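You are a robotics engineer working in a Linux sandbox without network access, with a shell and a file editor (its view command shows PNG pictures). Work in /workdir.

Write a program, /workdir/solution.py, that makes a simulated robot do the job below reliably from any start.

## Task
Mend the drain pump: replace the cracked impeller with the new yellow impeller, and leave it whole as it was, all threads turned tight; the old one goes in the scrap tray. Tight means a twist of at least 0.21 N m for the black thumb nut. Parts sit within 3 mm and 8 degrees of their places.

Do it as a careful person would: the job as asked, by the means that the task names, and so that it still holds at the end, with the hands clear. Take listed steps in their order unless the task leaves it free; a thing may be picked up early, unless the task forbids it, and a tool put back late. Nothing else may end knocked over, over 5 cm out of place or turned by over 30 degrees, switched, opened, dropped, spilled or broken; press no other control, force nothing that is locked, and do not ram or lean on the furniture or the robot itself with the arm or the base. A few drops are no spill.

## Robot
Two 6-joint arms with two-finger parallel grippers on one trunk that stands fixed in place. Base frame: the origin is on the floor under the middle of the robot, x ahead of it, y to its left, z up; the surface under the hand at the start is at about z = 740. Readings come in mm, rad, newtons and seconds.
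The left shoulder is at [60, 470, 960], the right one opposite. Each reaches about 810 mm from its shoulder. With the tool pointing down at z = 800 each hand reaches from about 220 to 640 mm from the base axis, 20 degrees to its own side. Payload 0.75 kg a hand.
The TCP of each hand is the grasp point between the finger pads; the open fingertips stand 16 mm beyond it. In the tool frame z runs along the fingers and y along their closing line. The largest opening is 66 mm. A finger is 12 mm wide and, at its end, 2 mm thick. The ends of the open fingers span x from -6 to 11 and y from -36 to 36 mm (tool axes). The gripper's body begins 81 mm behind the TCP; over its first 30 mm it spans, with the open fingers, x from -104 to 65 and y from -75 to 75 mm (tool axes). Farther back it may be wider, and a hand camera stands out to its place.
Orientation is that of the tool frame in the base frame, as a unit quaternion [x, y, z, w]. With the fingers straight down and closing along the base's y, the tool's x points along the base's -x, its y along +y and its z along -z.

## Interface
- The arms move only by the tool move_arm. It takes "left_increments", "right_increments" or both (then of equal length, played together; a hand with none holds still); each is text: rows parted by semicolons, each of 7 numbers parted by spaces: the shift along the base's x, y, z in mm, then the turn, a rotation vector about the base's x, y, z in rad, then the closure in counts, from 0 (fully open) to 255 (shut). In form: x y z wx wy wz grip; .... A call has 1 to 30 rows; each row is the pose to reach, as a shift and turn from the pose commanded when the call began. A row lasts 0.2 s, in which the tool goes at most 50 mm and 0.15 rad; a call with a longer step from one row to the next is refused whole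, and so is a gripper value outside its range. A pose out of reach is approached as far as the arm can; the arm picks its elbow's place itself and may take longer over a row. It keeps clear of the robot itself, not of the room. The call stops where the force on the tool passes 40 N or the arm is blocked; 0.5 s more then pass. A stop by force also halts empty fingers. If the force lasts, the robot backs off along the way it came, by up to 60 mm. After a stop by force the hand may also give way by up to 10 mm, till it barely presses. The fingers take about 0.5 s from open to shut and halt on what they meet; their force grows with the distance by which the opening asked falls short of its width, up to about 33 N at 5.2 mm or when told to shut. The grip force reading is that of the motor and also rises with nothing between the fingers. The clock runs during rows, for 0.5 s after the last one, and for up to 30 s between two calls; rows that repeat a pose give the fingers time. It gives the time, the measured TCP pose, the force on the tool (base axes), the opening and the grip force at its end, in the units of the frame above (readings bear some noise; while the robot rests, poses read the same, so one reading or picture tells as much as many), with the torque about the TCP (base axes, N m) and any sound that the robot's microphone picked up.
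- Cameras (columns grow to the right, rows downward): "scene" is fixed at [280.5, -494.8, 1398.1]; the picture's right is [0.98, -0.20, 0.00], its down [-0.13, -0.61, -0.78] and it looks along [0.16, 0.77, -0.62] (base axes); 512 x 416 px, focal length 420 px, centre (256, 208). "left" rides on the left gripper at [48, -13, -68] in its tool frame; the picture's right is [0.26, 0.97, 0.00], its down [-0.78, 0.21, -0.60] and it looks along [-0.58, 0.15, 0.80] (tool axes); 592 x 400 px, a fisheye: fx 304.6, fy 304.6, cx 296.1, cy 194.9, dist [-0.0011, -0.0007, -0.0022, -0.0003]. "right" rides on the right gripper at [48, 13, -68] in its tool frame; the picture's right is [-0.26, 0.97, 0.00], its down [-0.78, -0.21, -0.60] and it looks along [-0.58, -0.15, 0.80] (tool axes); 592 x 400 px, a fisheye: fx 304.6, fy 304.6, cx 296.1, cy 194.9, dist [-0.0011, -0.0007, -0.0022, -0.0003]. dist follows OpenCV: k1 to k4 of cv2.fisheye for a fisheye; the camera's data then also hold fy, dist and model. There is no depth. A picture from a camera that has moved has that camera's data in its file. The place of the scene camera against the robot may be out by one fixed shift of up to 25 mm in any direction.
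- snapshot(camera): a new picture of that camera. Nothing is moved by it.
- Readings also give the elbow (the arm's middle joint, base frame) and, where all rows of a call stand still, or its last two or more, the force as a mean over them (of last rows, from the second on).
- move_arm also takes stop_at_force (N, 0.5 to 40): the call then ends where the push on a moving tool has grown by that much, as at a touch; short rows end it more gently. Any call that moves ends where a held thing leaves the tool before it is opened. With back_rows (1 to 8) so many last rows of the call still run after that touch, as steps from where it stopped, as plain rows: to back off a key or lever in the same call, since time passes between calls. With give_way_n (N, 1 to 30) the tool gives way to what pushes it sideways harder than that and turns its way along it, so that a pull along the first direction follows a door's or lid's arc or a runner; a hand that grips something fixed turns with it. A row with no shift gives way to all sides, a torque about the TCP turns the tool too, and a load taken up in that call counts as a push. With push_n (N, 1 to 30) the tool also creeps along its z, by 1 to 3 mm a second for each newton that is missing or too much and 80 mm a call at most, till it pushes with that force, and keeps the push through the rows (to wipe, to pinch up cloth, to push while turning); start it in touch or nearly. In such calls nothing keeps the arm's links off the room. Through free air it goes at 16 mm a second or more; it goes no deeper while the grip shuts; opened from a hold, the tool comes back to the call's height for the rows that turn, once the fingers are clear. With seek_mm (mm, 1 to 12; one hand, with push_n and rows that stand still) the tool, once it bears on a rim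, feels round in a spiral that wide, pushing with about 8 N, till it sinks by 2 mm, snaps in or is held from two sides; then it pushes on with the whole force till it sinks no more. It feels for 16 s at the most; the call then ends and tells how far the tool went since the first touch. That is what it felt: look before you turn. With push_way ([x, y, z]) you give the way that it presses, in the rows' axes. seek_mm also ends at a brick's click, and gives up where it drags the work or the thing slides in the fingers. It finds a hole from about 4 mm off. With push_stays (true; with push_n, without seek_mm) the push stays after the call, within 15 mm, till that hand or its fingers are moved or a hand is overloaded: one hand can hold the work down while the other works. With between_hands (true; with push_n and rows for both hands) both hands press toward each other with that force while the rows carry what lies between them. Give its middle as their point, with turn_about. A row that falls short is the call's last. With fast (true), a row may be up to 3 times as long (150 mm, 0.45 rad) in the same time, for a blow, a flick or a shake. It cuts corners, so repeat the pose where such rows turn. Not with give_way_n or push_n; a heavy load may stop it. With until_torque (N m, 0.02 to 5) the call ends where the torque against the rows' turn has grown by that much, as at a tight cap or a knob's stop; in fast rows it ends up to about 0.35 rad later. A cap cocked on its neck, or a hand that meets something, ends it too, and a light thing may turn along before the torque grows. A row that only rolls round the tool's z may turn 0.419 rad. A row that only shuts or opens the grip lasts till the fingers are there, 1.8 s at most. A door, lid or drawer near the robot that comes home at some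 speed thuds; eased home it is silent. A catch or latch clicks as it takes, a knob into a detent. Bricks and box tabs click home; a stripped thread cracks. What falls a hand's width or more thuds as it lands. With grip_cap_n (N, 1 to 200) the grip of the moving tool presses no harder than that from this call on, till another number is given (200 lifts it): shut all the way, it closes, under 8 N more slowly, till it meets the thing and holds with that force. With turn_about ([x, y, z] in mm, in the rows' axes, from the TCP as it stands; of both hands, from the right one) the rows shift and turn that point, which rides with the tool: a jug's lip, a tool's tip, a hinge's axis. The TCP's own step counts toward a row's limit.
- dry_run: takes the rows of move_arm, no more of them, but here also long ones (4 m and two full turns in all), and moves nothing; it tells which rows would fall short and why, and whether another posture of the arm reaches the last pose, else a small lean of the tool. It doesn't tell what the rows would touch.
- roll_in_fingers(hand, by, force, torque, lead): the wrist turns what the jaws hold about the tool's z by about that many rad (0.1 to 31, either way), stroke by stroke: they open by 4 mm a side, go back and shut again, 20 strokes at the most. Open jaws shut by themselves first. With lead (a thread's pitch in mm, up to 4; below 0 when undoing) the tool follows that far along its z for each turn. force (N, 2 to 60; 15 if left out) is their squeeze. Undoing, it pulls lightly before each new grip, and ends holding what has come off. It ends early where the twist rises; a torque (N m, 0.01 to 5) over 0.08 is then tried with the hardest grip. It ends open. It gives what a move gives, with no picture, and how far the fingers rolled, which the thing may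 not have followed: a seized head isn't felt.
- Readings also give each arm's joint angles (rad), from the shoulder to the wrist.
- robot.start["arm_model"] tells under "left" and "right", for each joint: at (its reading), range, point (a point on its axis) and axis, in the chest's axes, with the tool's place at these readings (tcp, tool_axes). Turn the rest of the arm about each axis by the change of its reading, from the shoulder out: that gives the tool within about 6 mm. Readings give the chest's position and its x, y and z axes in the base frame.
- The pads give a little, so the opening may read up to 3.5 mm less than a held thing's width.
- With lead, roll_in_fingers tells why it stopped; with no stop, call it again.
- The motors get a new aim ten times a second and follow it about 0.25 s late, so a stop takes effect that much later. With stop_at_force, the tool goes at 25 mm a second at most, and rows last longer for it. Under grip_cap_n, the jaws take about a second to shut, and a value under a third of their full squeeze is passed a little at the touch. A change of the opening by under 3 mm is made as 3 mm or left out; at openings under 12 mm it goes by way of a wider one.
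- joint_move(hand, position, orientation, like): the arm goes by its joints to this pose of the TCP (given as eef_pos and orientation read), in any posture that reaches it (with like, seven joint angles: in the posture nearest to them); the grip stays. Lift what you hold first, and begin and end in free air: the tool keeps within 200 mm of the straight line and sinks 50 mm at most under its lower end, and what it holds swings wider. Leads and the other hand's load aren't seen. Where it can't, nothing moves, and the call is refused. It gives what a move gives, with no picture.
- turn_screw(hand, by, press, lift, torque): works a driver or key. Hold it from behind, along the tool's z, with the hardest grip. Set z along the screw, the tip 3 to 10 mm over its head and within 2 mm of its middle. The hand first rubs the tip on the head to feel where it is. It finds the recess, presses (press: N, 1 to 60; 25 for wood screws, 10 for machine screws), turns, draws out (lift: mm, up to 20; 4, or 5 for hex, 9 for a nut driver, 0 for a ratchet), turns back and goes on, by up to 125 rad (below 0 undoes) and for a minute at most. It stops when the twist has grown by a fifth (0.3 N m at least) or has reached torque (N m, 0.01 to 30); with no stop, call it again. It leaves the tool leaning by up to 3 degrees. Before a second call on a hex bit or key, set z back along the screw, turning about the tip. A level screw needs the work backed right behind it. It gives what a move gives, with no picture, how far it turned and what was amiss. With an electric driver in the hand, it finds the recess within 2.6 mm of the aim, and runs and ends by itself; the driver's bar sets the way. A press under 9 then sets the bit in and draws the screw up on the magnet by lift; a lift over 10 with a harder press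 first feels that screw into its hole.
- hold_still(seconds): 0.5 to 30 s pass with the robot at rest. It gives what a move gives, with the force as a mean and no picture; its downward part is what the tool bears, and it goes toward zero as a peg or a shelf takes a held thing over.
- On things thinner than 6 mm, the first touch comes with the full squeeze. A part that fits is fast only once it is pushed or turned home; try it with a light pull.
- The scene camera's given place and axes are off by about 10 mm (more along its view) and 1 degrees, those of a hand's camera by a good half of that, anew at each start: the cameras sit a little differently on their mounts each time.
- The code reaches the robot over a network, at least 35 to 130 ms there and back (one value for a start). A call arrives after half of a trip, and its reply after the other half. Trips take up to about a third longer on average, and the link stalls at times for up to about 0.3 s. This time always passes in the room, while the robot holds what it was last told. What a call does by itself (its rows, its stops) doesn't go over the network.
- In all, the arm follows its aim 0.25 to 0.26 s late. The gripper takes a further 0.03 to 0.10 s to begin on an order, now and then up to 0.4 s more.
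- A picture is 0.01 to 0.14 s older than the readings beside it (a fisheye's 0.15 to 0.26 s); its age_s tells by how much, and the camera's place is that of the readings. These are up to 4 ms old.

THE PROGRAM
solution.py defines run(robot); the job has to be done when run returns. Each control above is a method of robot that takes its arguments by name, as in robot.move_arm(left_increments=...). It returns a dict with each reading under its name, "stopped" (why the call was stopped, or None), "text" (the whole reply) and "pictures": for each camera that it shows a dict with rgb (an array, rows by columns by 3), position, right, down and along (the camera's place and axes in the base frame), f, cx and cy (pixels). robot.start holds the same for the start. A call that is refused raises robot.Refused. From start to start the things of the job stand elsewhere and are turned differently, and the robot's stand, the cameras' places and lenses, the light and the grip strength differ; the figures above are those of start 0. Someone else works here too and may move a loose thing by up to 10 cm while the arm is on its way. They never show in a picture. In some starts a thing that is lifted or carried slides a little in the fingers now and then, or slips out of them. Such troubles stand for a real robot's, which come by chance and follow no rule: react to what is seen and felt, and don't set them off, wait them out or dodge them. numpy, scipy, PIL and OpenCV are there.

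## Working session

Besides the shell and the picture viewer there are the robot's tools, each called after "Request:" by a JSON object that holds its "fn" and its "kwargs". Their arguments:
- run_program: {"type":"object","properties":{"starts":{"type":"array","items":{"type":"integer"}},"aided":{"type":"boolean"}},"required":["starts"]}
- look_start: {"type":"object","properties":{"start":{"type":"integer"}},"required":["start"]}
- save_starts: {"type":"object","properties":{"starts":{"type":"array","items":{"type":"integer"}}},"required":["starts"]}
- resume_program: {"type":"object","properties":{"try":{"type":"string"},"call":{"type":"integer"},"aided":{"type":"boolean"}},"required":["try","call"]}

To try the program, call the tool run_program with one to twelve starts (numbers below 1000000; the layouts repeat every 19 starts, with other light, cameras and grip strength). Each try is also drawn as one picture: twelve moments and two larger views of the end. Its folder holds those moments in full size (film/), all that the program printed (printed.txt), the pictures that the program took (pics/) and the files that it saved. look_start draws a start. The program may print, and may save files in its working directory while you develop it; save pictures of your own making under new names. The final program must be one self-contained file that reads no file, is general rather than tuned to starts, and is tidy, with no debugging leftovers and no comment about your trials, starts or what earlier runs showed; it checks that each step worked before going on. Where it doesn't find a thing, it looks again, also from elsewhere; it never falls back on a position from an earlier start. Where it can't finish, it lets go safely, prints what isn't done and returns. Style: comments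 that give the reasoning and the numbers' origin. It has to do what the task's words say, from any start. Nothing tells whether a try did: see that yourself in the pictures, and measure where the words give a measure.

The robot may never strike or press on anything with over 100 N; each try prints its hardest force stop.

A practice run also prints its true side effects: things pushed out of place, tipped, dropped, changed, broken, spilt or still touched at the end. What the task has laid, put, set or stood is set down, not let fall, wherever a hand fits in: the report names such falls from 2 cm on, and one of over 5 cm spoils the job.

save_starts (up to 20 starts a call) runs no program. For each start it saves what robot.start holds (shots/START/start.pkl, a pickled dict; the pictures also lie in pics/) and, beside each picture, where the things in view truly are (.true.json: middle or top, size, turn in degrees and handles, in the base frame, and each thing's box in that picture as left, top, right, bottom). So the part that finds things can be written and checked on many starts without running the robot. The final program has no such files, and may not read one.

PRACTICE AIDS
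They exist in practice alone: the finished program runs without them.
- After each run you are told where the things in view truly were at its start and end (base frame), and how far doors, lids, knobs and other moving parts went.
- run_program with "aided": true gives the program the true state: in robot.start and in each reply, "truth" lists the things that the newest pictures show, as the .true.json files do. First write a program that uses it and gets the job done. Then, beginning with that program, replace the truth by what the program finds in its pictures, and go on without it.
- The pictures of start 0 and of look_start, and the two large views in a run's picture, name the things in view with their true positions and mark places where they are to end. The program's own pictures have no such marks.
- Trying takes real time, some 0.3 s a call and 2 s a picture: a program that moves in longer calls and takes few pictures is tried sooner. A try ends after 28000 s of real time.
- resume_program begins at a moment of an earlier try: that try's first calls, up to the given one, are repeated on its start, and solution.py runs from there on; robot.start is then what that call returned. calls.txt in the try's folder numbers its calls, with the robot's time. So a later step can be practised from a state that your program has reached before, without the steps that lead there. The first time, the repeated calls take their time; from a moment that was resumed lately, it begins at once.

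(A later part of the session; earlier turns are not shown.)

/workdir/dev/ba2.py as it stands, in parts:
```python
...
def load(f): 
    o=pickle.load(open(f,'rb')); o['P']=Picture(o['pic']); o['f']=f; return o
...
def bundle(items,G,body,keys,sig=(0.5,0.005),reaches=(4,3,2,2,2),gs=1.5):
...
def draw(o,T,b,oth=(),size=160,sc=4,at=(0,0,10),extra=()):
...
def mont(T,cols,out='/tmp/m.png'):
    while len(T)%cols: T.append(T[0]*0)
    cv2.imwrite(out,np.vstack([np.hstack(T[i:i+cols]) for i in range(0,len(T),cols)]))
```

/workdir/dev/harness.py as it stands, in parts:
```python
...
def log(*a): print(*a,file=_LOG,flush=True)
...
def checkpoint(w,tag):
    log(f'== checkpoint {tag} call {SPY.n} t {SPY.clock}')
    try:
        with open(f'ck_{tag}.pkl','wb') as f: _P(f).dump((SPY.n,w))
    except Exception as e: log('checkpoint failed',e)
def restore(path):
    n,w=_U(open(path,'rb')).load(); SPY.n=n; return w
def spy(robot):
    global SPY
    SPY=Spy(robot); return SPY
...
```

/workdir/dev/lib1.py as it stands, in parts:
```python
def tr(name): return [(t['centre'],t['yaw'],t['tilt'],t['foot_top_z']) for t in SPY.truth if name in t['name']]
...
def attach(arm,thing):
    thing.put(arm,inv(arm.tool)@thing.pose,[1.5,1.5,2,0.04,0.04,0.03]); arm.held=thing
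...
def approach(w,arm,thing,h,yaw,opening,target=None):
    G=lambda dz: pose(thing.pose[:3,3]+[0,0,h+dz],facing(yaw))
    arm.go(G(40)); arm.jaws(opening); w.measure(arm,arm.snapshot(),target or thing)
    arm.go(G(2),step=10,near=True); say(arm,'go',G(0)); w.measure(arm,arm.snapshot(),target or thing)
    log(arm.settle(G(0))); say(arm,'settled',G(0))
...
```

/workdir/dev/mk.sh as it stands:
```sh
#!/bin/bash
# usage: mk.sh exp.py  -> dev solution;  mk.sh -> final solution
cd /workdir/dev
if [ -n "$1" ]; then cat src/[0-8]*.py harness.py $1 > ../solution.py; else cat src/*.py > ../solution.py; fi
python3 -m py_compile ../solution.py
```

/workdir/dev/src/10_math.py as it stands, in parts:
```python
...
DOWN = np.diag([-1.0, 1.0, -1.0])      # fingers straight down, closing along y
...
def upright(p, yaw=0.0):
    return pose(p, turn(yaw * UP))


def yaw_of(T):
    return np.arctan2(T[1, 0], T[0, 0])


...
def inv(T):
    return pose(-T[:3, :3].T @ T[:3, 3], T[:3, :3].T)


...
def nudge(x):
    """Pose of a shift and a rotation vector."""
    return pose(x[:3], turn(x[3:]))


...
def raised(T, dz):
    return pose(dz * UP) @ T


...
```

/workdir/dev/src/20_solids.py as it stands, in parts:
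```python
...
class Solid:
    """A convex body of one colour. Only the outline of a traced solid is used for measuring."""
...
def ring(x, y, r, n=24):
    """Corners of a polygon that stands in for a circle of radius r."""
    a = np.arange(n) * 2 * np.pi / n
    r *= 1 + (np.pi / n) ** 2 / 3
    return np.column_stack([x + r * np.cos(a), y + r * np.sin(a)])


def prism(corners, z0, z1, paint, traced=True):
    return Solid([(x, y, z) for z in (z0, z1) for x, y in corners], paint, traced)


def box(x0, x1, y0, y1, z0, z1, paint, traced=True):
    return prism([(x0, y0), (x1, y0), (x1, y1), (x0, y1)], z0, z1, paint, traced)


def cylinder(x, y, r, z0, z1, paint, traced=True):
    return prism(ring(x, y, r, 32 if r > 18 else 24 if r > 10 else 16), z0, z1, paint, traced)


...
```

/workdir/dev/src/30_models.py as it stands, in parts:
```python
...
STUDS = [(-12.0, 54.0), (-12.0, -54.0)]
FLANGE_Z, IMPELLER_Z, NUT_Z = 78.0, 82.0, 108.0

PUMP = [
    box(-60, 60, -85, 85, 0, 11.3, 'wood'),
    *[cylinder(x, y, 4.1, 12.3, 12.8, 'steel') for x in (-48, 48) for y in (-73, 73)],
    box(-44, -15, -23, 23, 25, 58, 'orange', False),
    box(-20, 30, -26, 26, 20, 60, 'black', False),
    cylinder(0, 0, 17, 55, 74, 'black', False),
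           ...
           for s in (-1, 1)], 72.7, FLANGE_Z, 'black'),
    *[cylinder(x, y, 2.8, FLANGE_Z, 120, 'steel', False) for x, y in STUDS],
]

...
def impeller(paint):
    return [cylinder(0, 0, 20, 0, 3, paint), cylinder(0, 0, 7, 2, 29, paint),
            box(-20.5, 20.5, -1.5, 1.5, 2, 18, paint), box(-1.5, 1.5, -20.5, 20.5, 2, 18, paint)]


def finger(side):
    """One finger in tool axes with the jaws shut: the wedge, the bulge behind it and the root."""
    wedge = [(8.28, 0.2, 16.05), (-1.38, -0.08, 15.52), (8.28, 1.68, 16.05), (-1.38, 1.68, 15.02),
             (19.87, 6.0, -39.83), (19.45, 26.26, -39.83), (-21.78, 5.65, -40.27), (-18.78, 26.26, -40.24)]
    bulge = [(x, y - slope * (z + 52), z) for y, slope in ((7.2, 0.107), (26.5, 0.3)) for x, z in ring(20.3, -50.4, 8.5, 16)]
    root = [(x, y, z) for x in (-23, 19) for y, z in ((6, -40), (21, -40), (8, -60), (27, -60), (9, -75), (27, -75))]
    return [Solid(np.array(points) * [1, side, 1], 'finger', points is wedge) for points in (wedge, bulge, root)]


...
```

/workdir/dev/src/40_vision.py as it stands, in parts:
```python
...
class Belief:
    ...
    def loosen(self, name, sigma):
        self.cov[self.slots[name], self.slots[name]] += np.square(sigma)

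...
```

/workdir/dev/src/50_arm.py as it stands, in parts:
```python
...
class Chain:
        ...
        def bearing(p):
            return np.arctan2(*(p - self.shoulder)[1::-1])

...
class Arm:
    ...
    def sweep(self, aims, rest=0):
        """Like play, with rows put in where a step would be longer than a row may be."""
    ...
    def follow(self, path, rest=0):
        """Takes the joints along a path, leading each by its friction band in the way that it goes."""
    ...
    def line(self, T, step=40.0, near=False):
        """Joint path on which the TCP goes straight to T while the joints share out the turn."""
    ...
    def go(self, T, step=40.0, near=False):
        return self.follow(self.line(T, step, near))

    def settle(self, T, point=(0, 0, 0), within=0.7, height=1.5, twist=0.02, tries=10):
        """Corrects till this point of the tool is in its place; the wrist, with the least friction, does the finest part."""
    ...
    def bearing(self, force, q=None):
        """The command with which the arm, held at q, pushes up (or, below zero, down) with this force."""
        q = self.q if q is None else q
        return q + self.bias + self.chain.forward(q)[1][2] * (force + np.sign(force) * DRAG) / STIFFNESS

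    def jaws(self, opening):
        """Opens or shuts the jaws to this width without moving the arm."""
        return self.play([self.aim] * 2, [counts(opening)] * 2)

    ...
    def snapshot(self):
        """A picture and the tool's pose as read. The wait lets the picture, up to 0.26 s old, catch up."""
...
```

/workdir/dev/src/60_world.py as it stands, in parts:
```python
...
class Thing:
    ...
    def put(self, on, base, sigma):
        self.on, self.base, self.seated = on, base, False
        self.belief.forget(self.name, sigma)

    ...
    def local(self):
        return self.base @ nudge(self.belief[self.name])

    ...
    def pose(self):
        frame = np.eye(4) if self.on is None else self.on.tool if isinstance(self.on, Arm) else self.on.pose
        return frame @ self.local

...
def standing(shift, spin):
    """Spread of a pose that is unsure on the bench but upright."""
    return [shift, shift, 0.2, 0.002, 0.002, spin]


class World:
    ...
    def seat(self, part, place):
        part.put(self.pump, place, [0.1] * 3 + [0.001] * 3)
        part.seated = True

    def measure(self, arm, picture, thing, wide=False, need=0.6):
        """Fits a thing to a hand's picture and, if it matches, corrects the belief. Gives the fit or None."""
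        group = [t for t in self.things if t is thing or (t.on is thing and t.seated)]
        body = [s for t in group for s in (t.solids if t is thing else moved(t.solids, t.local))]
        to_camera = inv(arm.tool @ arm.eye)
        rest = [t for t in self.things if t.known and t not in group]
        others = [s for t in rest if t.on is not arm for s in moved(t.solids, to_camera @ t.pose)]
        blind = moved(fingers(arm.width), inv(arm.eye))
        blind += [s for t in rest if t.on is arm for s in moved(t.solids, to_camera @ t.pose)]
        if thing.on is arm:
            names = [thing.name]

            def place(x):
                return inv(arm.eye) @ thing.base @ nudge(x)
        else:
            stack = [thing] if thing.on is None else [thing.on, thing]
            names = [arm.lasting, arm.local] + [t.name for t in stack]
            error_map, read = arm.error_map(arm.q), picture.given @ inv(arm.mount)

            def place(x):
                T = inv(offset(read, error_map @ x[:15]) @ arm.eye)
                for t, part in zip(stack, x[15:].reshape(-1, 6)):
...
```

View /tmp/m.png

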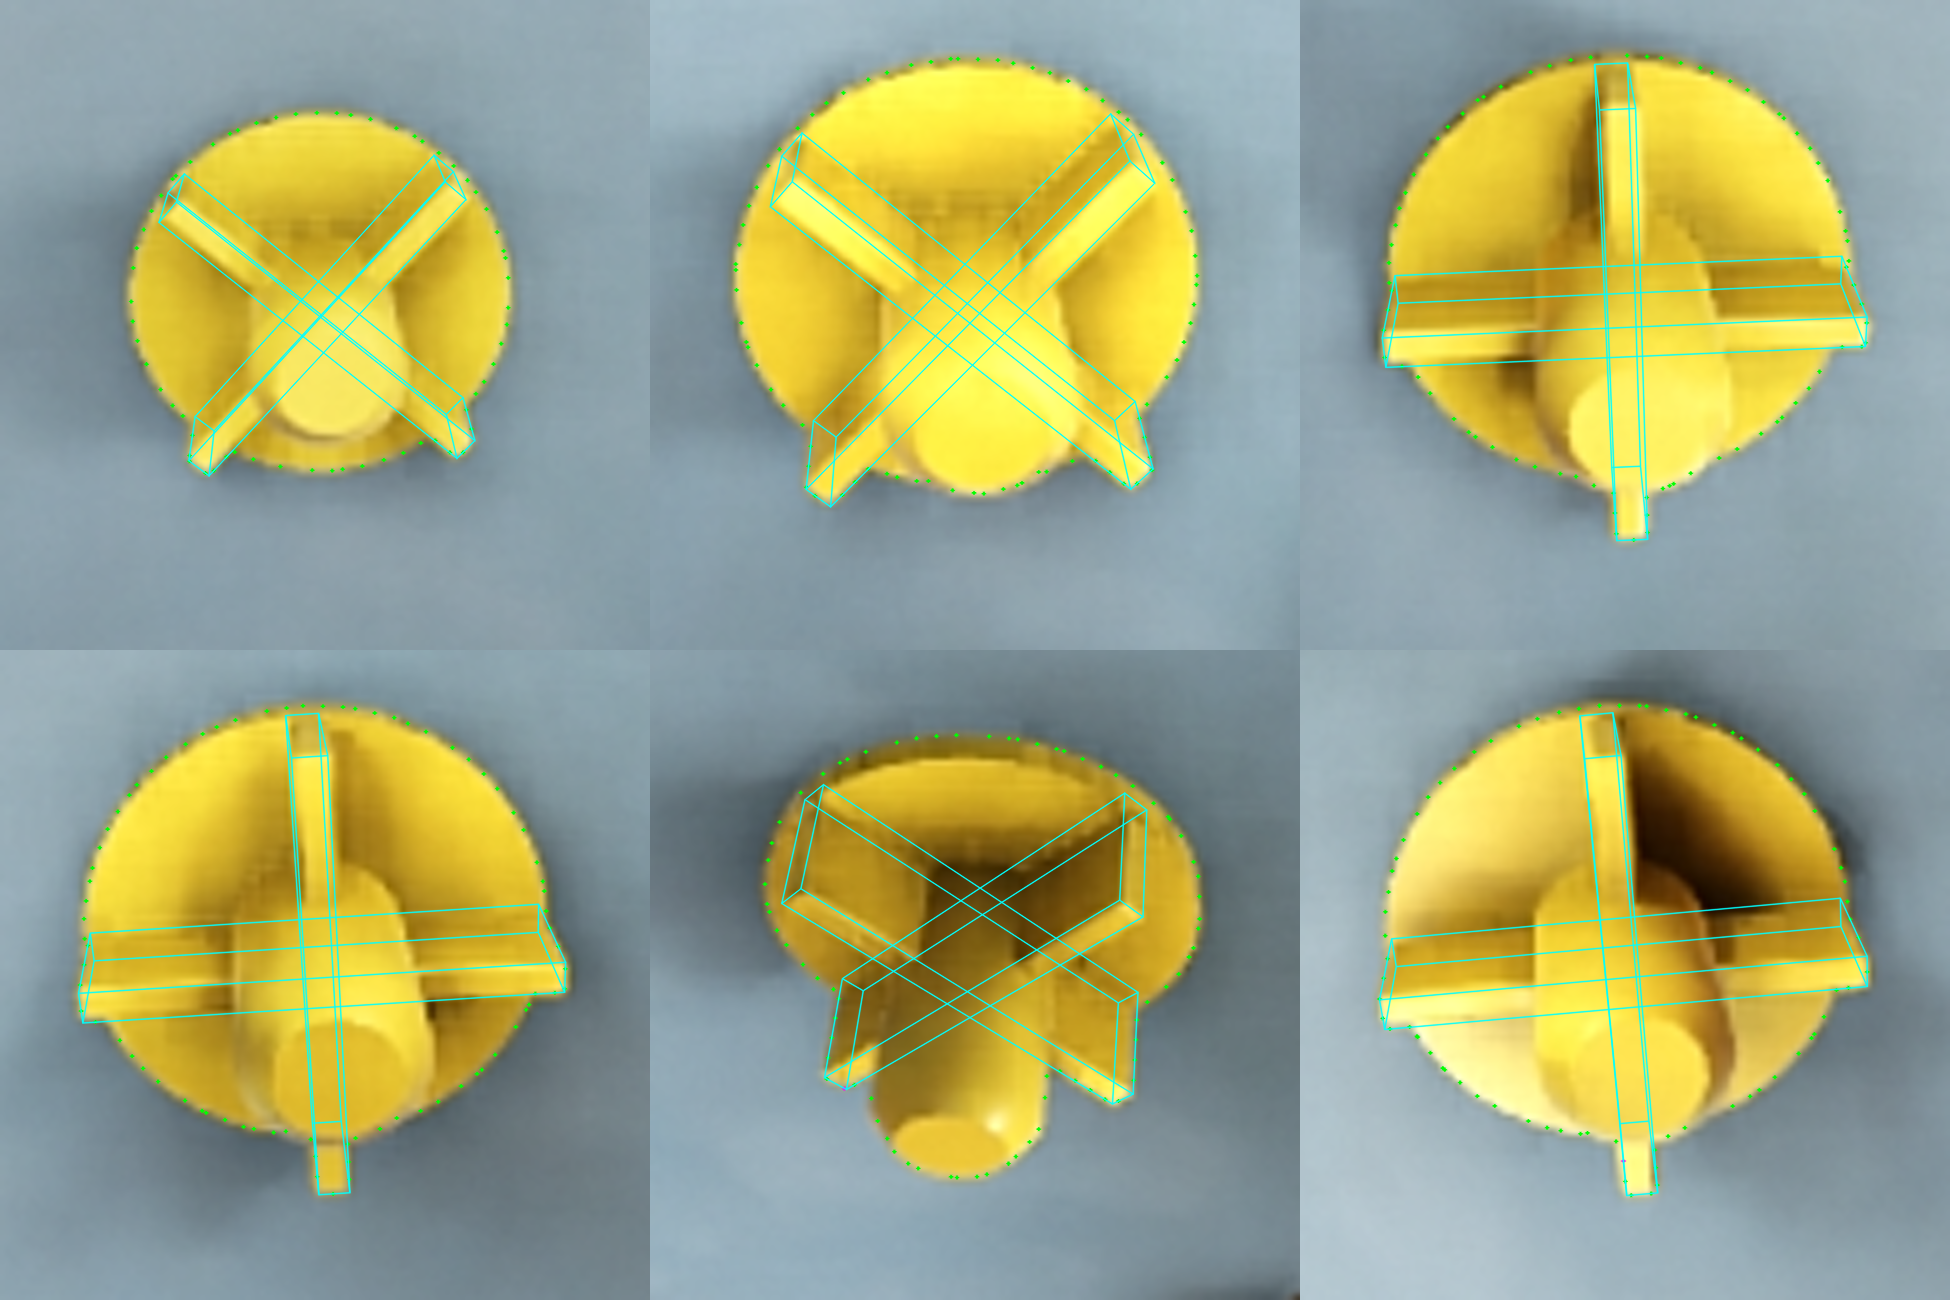

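```bash
cd /workdir/dev; cat > pump3.py <<'E'
from ba2 import *
def body(G):
    boss=Solid([(x,y,z) for r,z in ((G['br'],78),(G['br'],G['bz']),(G['br']-1,G['bz']+1)) for x,y in ring(0,0,r,32)],'black')
    return PUMP+[cylinder(G['ox'],G['oy'],G['or'],78,G['oz'],'seal'),boss]
G={'or':27,'oz':78.5,'br':23,'bz':80.5,'ox':0,'oy':0}
O=[load(f) for f in sorted(glob.glob('../runs/012_start4/obs/03[23]*.pkl'))]
items=[(o,o['poses']['pump'],[]) for o in O]
G,X=bundle(items,G,body,list(G),sig=(0.3,0.003),reaches=(6,4,3,2,2,2))
print(np.array(X)*[1,1,1,57,57,57])
shaft=[Solid([(x,y,z) for r,z in ((2.9,81.5),(2.9,92),(1.4,95)) for x,y in ring(0,0,r,6)],'steel')]
studs=[Solid([(x,y,z) for r,z in ((3,108),(3,118),(2,120)) for x,y in ring(*s,r,6)],'steel') for s in STUDS]
T=[draw(o,T@nudge(x),body(G),size=160,sc=3,extra=shaft,at=(0,0,85)) for (o,T,_),x in zip(items,X)]
O2=[load(f) for f in ('../runs/011_start4/obs/0266_027.pkl','../runs/011_start4/obs/0275_030.pkl','../runs/011_start4/obs/0278_031.pkl')]
for o in O2:
    for s in STUDS: T.append(draw(o,o['poses']['pump'],body(G),size=60,sc=8,extra=studs,at=(*s,114)))
mont(T,4)
E
python3 pump3.py
```

```text
n 2127 share 0.96 med 0.18
n 2158 share 0.97 med 0.17
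n 2162 share 0.97 med 0.17
n 2164 share 0.97 med 0.17
n 2165 share 0.97 med 0.16
n 2158 share 0.97 med 0.17
{'or': '28.46+-0.02', 'oz': '78.84+-0.05', 'br': '24.30+-0.02', 'bz': '80.45+-0.06', 'ox': '0.01+-0.02', 'oy': '0.03+-0.02'}
[[-0.28 -0.62 -0.03 -0.08  0.03 -0.04]
 [ 0.06 -0.17 -0.04 -0.14  0.02 -0.12]
 [-0.04  0.02  0.38  0.01  0.09  0.03]
 [ 0.05 -0.21  0.08 -0.07 -0.11 -0.06]
 [-0.13 -0.08  0.01 -0.04 -0.03 -0.08]
 [ 0.08 -0.09 -0.15 -0.18 -0.07  0.12]]
```

View /tmp/m.png

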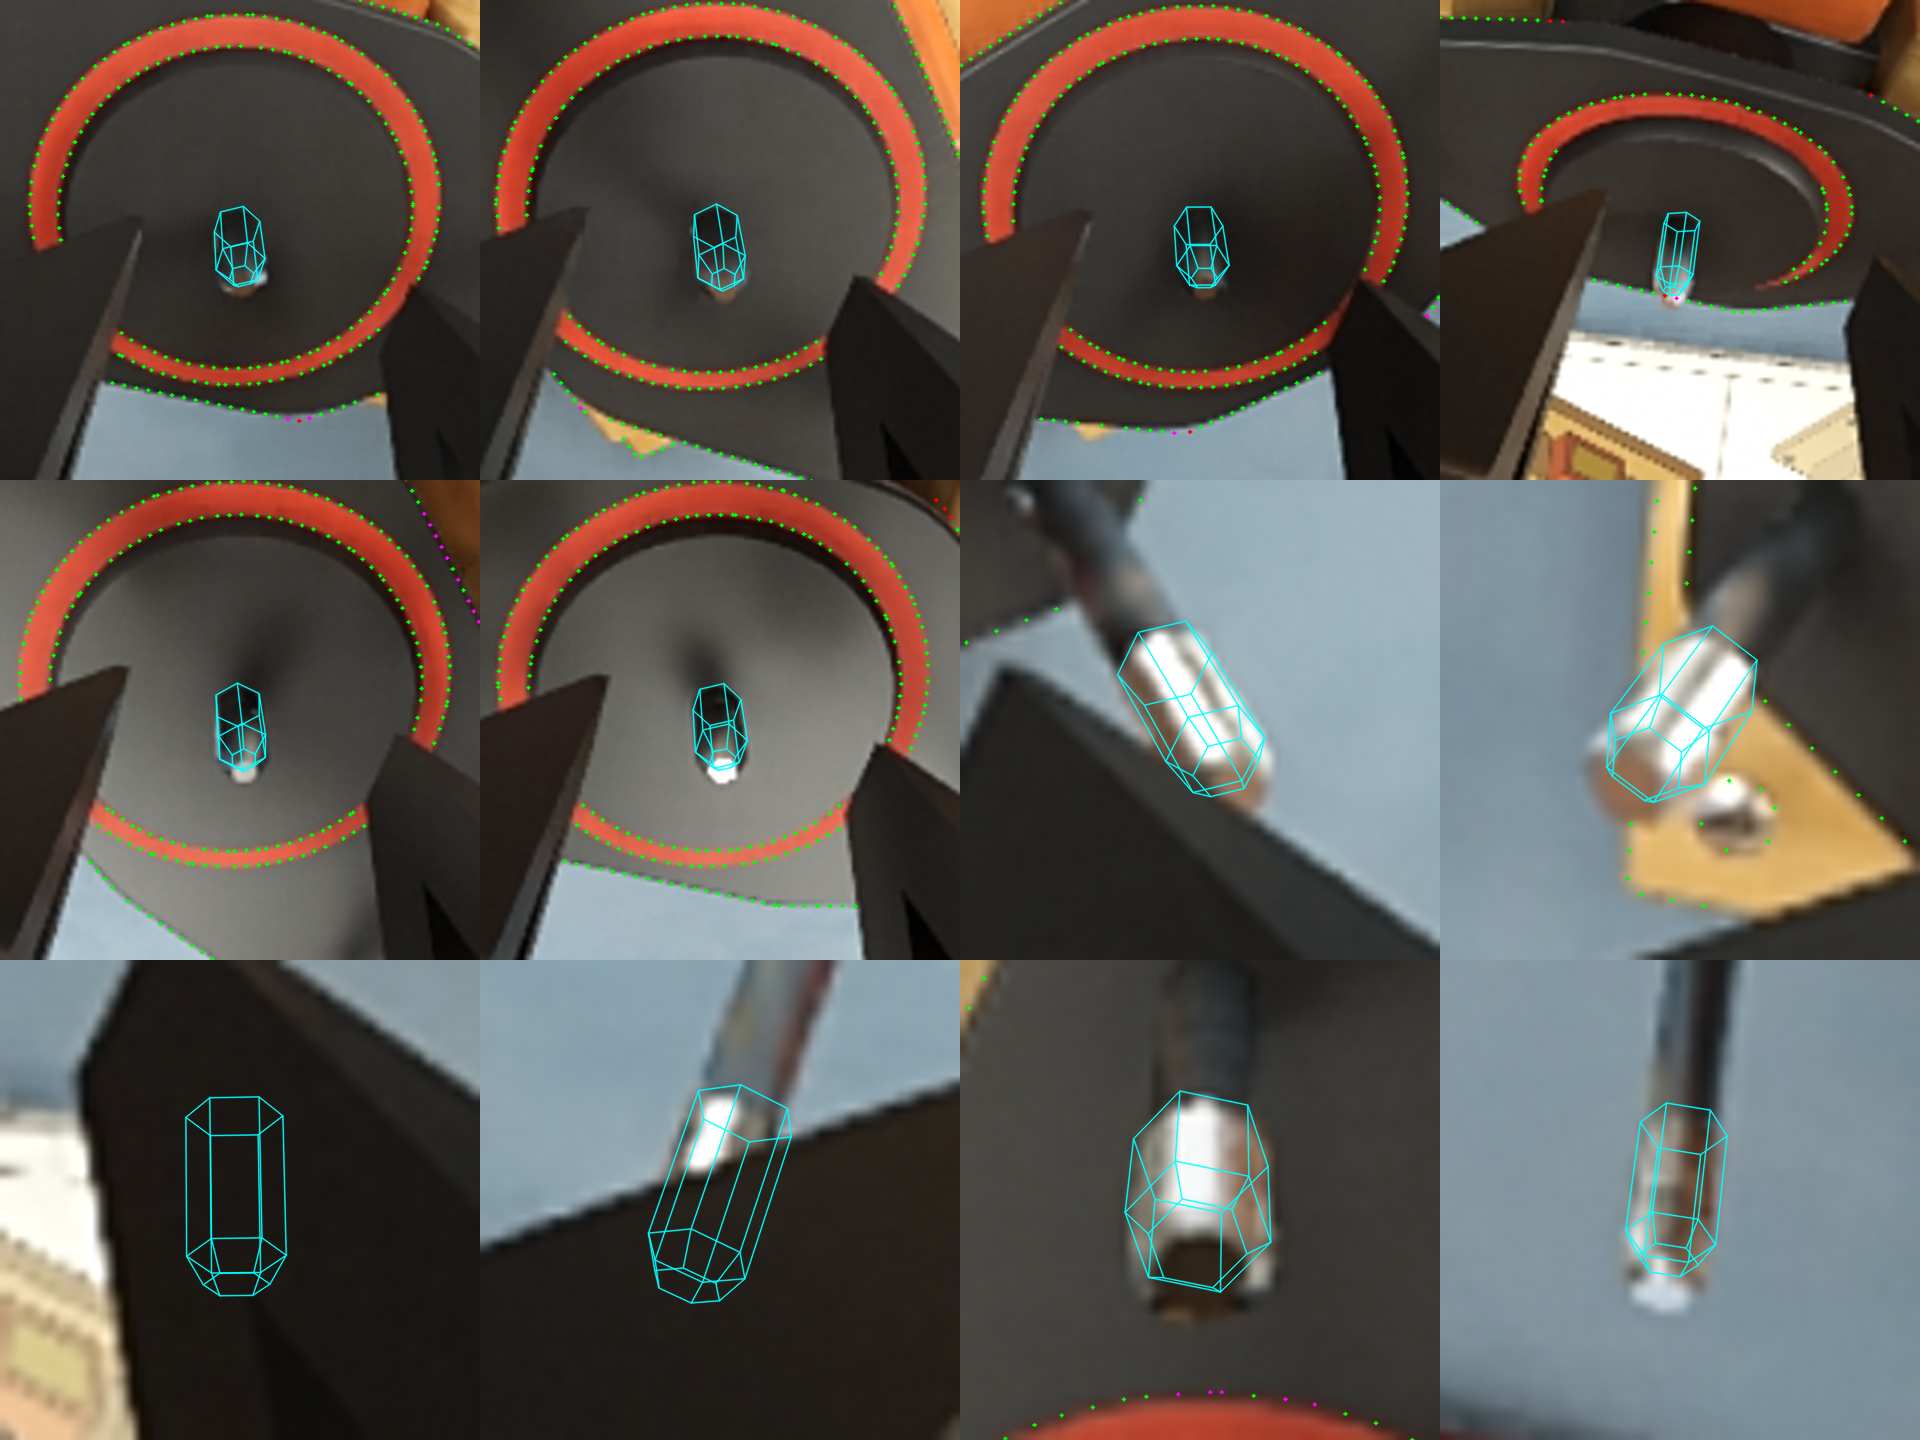

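```bash
cd /workdir/dev; python3 - <<'E'
s=open('src/20_solids.py').read()
s=s.replace('''def cylinder(x, y, r, z0, z1, paint, traced=True):
    return prism(ring(x, y, r, 32 if r > 18 else 24 if r > 10 else 16), z0, z1, paint, traced)
''','''def lathed(x, y, profile, paint, traced=True):
    """A body of revolution from its radii and heights."""
    n = 32 if profile[0][0] > 18 else 24 if profile[0][0] > 10 else 16
    return Solid([(*p, z) for r, z in profile for p in ring(x, y, r, n)], paint, traced)


def cylinder(x, y, r, z0, z1, paint, traced=True):
    return lathed(x, y, [(r, z0), (r, z1)], paint, traced)
''')
open('src/20_solids.py','w').write(s)
s=open('src/30_models.py').read()
s=s.replace('''    *[cylinder(x, y, 2.8, FLANGE_Z, 120, 'steel', False) for x, y in STUDS],
''','''    *[cylinder(x, y, 2.8, FLANGE_Z, STUD_TOP, 'steel', False) for x, y in STUDS],
    cylinder(0, 0, 28.45, FLANGE_Z, 78.85, 'seal'),
    lathed(0, 0, [(24.3, FLANGE_Z), (24.3, 80.45), (23.3, 81.45)], 'black'),
    cylinder(0, 0, 2.8, 81, SHAFT_TOP, 'black', False),
''')
s=s.replace("FLANGE_Z, IMPELLER_Z, NUT_Z = 78.0, 82.0, 108.0","FLANGE_Z, IMPELLER_Z, NUT_Z = 78.0, 82.0, 108.0\nSHAFT_TOP, STUD_TOP = 97.5, 122.0")
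a=s.index("    return [cylinder(0, 0, 20, 0, 3"); b=s.index("def finger(side)")
s=s[:a]+'''    return [cylinder(0, 0, 20.35, 0, 2.6, paint), lathed(0, 0, [(7.3, 1), (7.3, 25), (5.3, 28.6)], paint),
            box(-19.9, 19.9, -1.37, 1.37, 1, 13.4, paint), box(-1.37, 1.37, -19.9, 19.9, 1, 13.4, paint)]


'''+s[b:]
open('src/30_models.py','w').write(s)
s=open('src/60_world.py').read()
s=s.replace('''            names = [thing.name]

''','''            names = [thing.name]
            self.belief.loosen(thing.name, [0.5, 0.3, 0.7, 0.015, 0.025, 0.015])     # it may have slid

''')
open('src/60_world.py','w').write(s)
E
cat lib1.py > e7.py; cat >> e7.py <<'E'
def refresh(w):
    w.pump.solids=PUMP; w.old.solids=impeller('brown'); w.new.solids=impeller('yellow')
def insert(w,L,seat,top,forces):
    t=L.held
    G=lambda dz: raised(w.pump.pose@seat,dz)@inv(t.local)
    h=lambda: (inv(w.pump.pose@seat)@t.pose)[:3,3]
    def look(): p=L.snapshot(); w.measure(L,p,t); w.measure(L,p,w.pump); log('at',h(),tr(t.name.split()[-1]))
    L.go(raised(L.tool,max(0,top+30-h()[2])),near=True)
    L.go(G(top+30)); look()
    L.go(G(top+5),step=8,near=True); look()
    log(L.settle(G(top+3),t.local[:3,3],0.6)); look()
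    path=L.line(G(top-6),3,True); L.follow(path); look()
    path=L.line(G(0),4,True); L.follow(path); look()
    for f in forces:
        L.sweep([L.bearing(-f,path[-1])],rest=1); log('push',f,h(),tr(t.name.split()[-1]))
    look()
def run(robot):
    robot=spy(robot); w=restore('/workdir/runs/012_start4/ck_g.pkl'); L,R=w.left,w.right; refresh(w)
    n=w.new; L.go(raised(L.tool,30)); w.belief.loosen(n.name,standing(1,0.05)); w.measure(L,L.snapshot(),n)
    n.put(None,n.pose@upright([0,0,0],-np.pi/2),standing(0.5,0.01))
    approach(w,L,n,31,yaw_of(n.pose),28)
    L.jaws(0); attach(L,n); w.measure(L,L.snapshot(),n)
    checkpoint(w,'h')
    insert(w,L,pose([0,0,82]),15.5,(3,6,9,12,15,18,21,24))
    L.sweep([L.bearing(0)]); L.jaws(30); L.held=None; w.seat(n,pose([0,0,82])); L.go(raised(L.tool,40),step=10,near=True); w.measure(L,L.snapshot(),w.pump); log(tr('yellow'))
    checkpoint(w,'i')
    L.go(raised(L.tool,40))
    h=w.housing
    L.go(pose([*h.xy,900],DOWN))
    approach(w,L,h,52,yaw_of(h.pose),46)
    L.jaws(0); attach(L,h)
    insert(w,L,pose([0,0,78]),44,(3,6,10))
    L.sweep([L.bearing(0)]); L.jaws(46); L.held=None; w.seat(h,pose([0,0,78])); L.go(raised(L.tool,50),step=10,near=True); w.measure(L,L.snapshot(),w.pump); log(tr('housing'))
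    n=w.nuts[0]
    L.go(pose([*n.xy,900],DOWN))
    approach(w,L,n,22,0,40)
    L.jaws(0); attach(L,n)
    checkpoint(w,'j')
    insert(w,L,upright([*STUDS[0],113],2.9-0.48+yaw_of(n.pose)),9,(2,4))
    checkpoint(w,'k')
E
./mk.sh e7.py
```

```text
(no output)
```

Request:
{"fn": "resume_program", "kwargs": {"try": "012_start4", "call": 358, "aided": true}}

```text
start 4: the program ran to its end; ended at 577 s after 132 calls; force stops 3, the hardest at 41 N; side effects: drain nut0 is still touched; picture: runs/013_start4/film.png
truly, at the start (base frame, mm): yellow impeller middle [367.0, 51.0, 754.0], turned 63.0 degrees; pump housing middle [506.0, 200.0, 846.0], turned -90.0 degrees; black thumb nut middle [478.0, 254.0, 856.0], turned -90.0 degrees; black thumb nut middle [478.0, 146.0, 856.0], turned -90.0 degrees; drain scrap top [428.0, -159.0, 744.0], turned -90.0 degrees; scrap tray middle [428.0, -159.0, 755.0], turned -90.0 degrees
truly, at the end (base frame, mm): yellow impeller middle [490.0, 200.0, 836.0], turned 90.0 degrees; pump housing middle [506.0, 200.0, 846.0], turned -90.0 degrees; black thumb nut middle [478.0, 254.0, 862.0], turned 62.0 degrees; black thumb nut middle [474.0, 402.0, 748.0], turned -76.0 degrees; cracked impeller middle [403.0, 312.0, 754.0], turned -93.0 degrees; drain scrap top [428.0, -159.0, 744.0], turned -90.0 degrees; pump leaflet middle [802.0, 220.0, 873.0], turned -77.0 degrees; scrap tray middle [428.0, -159.0, 755.0], turned -90.0 degrees
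```

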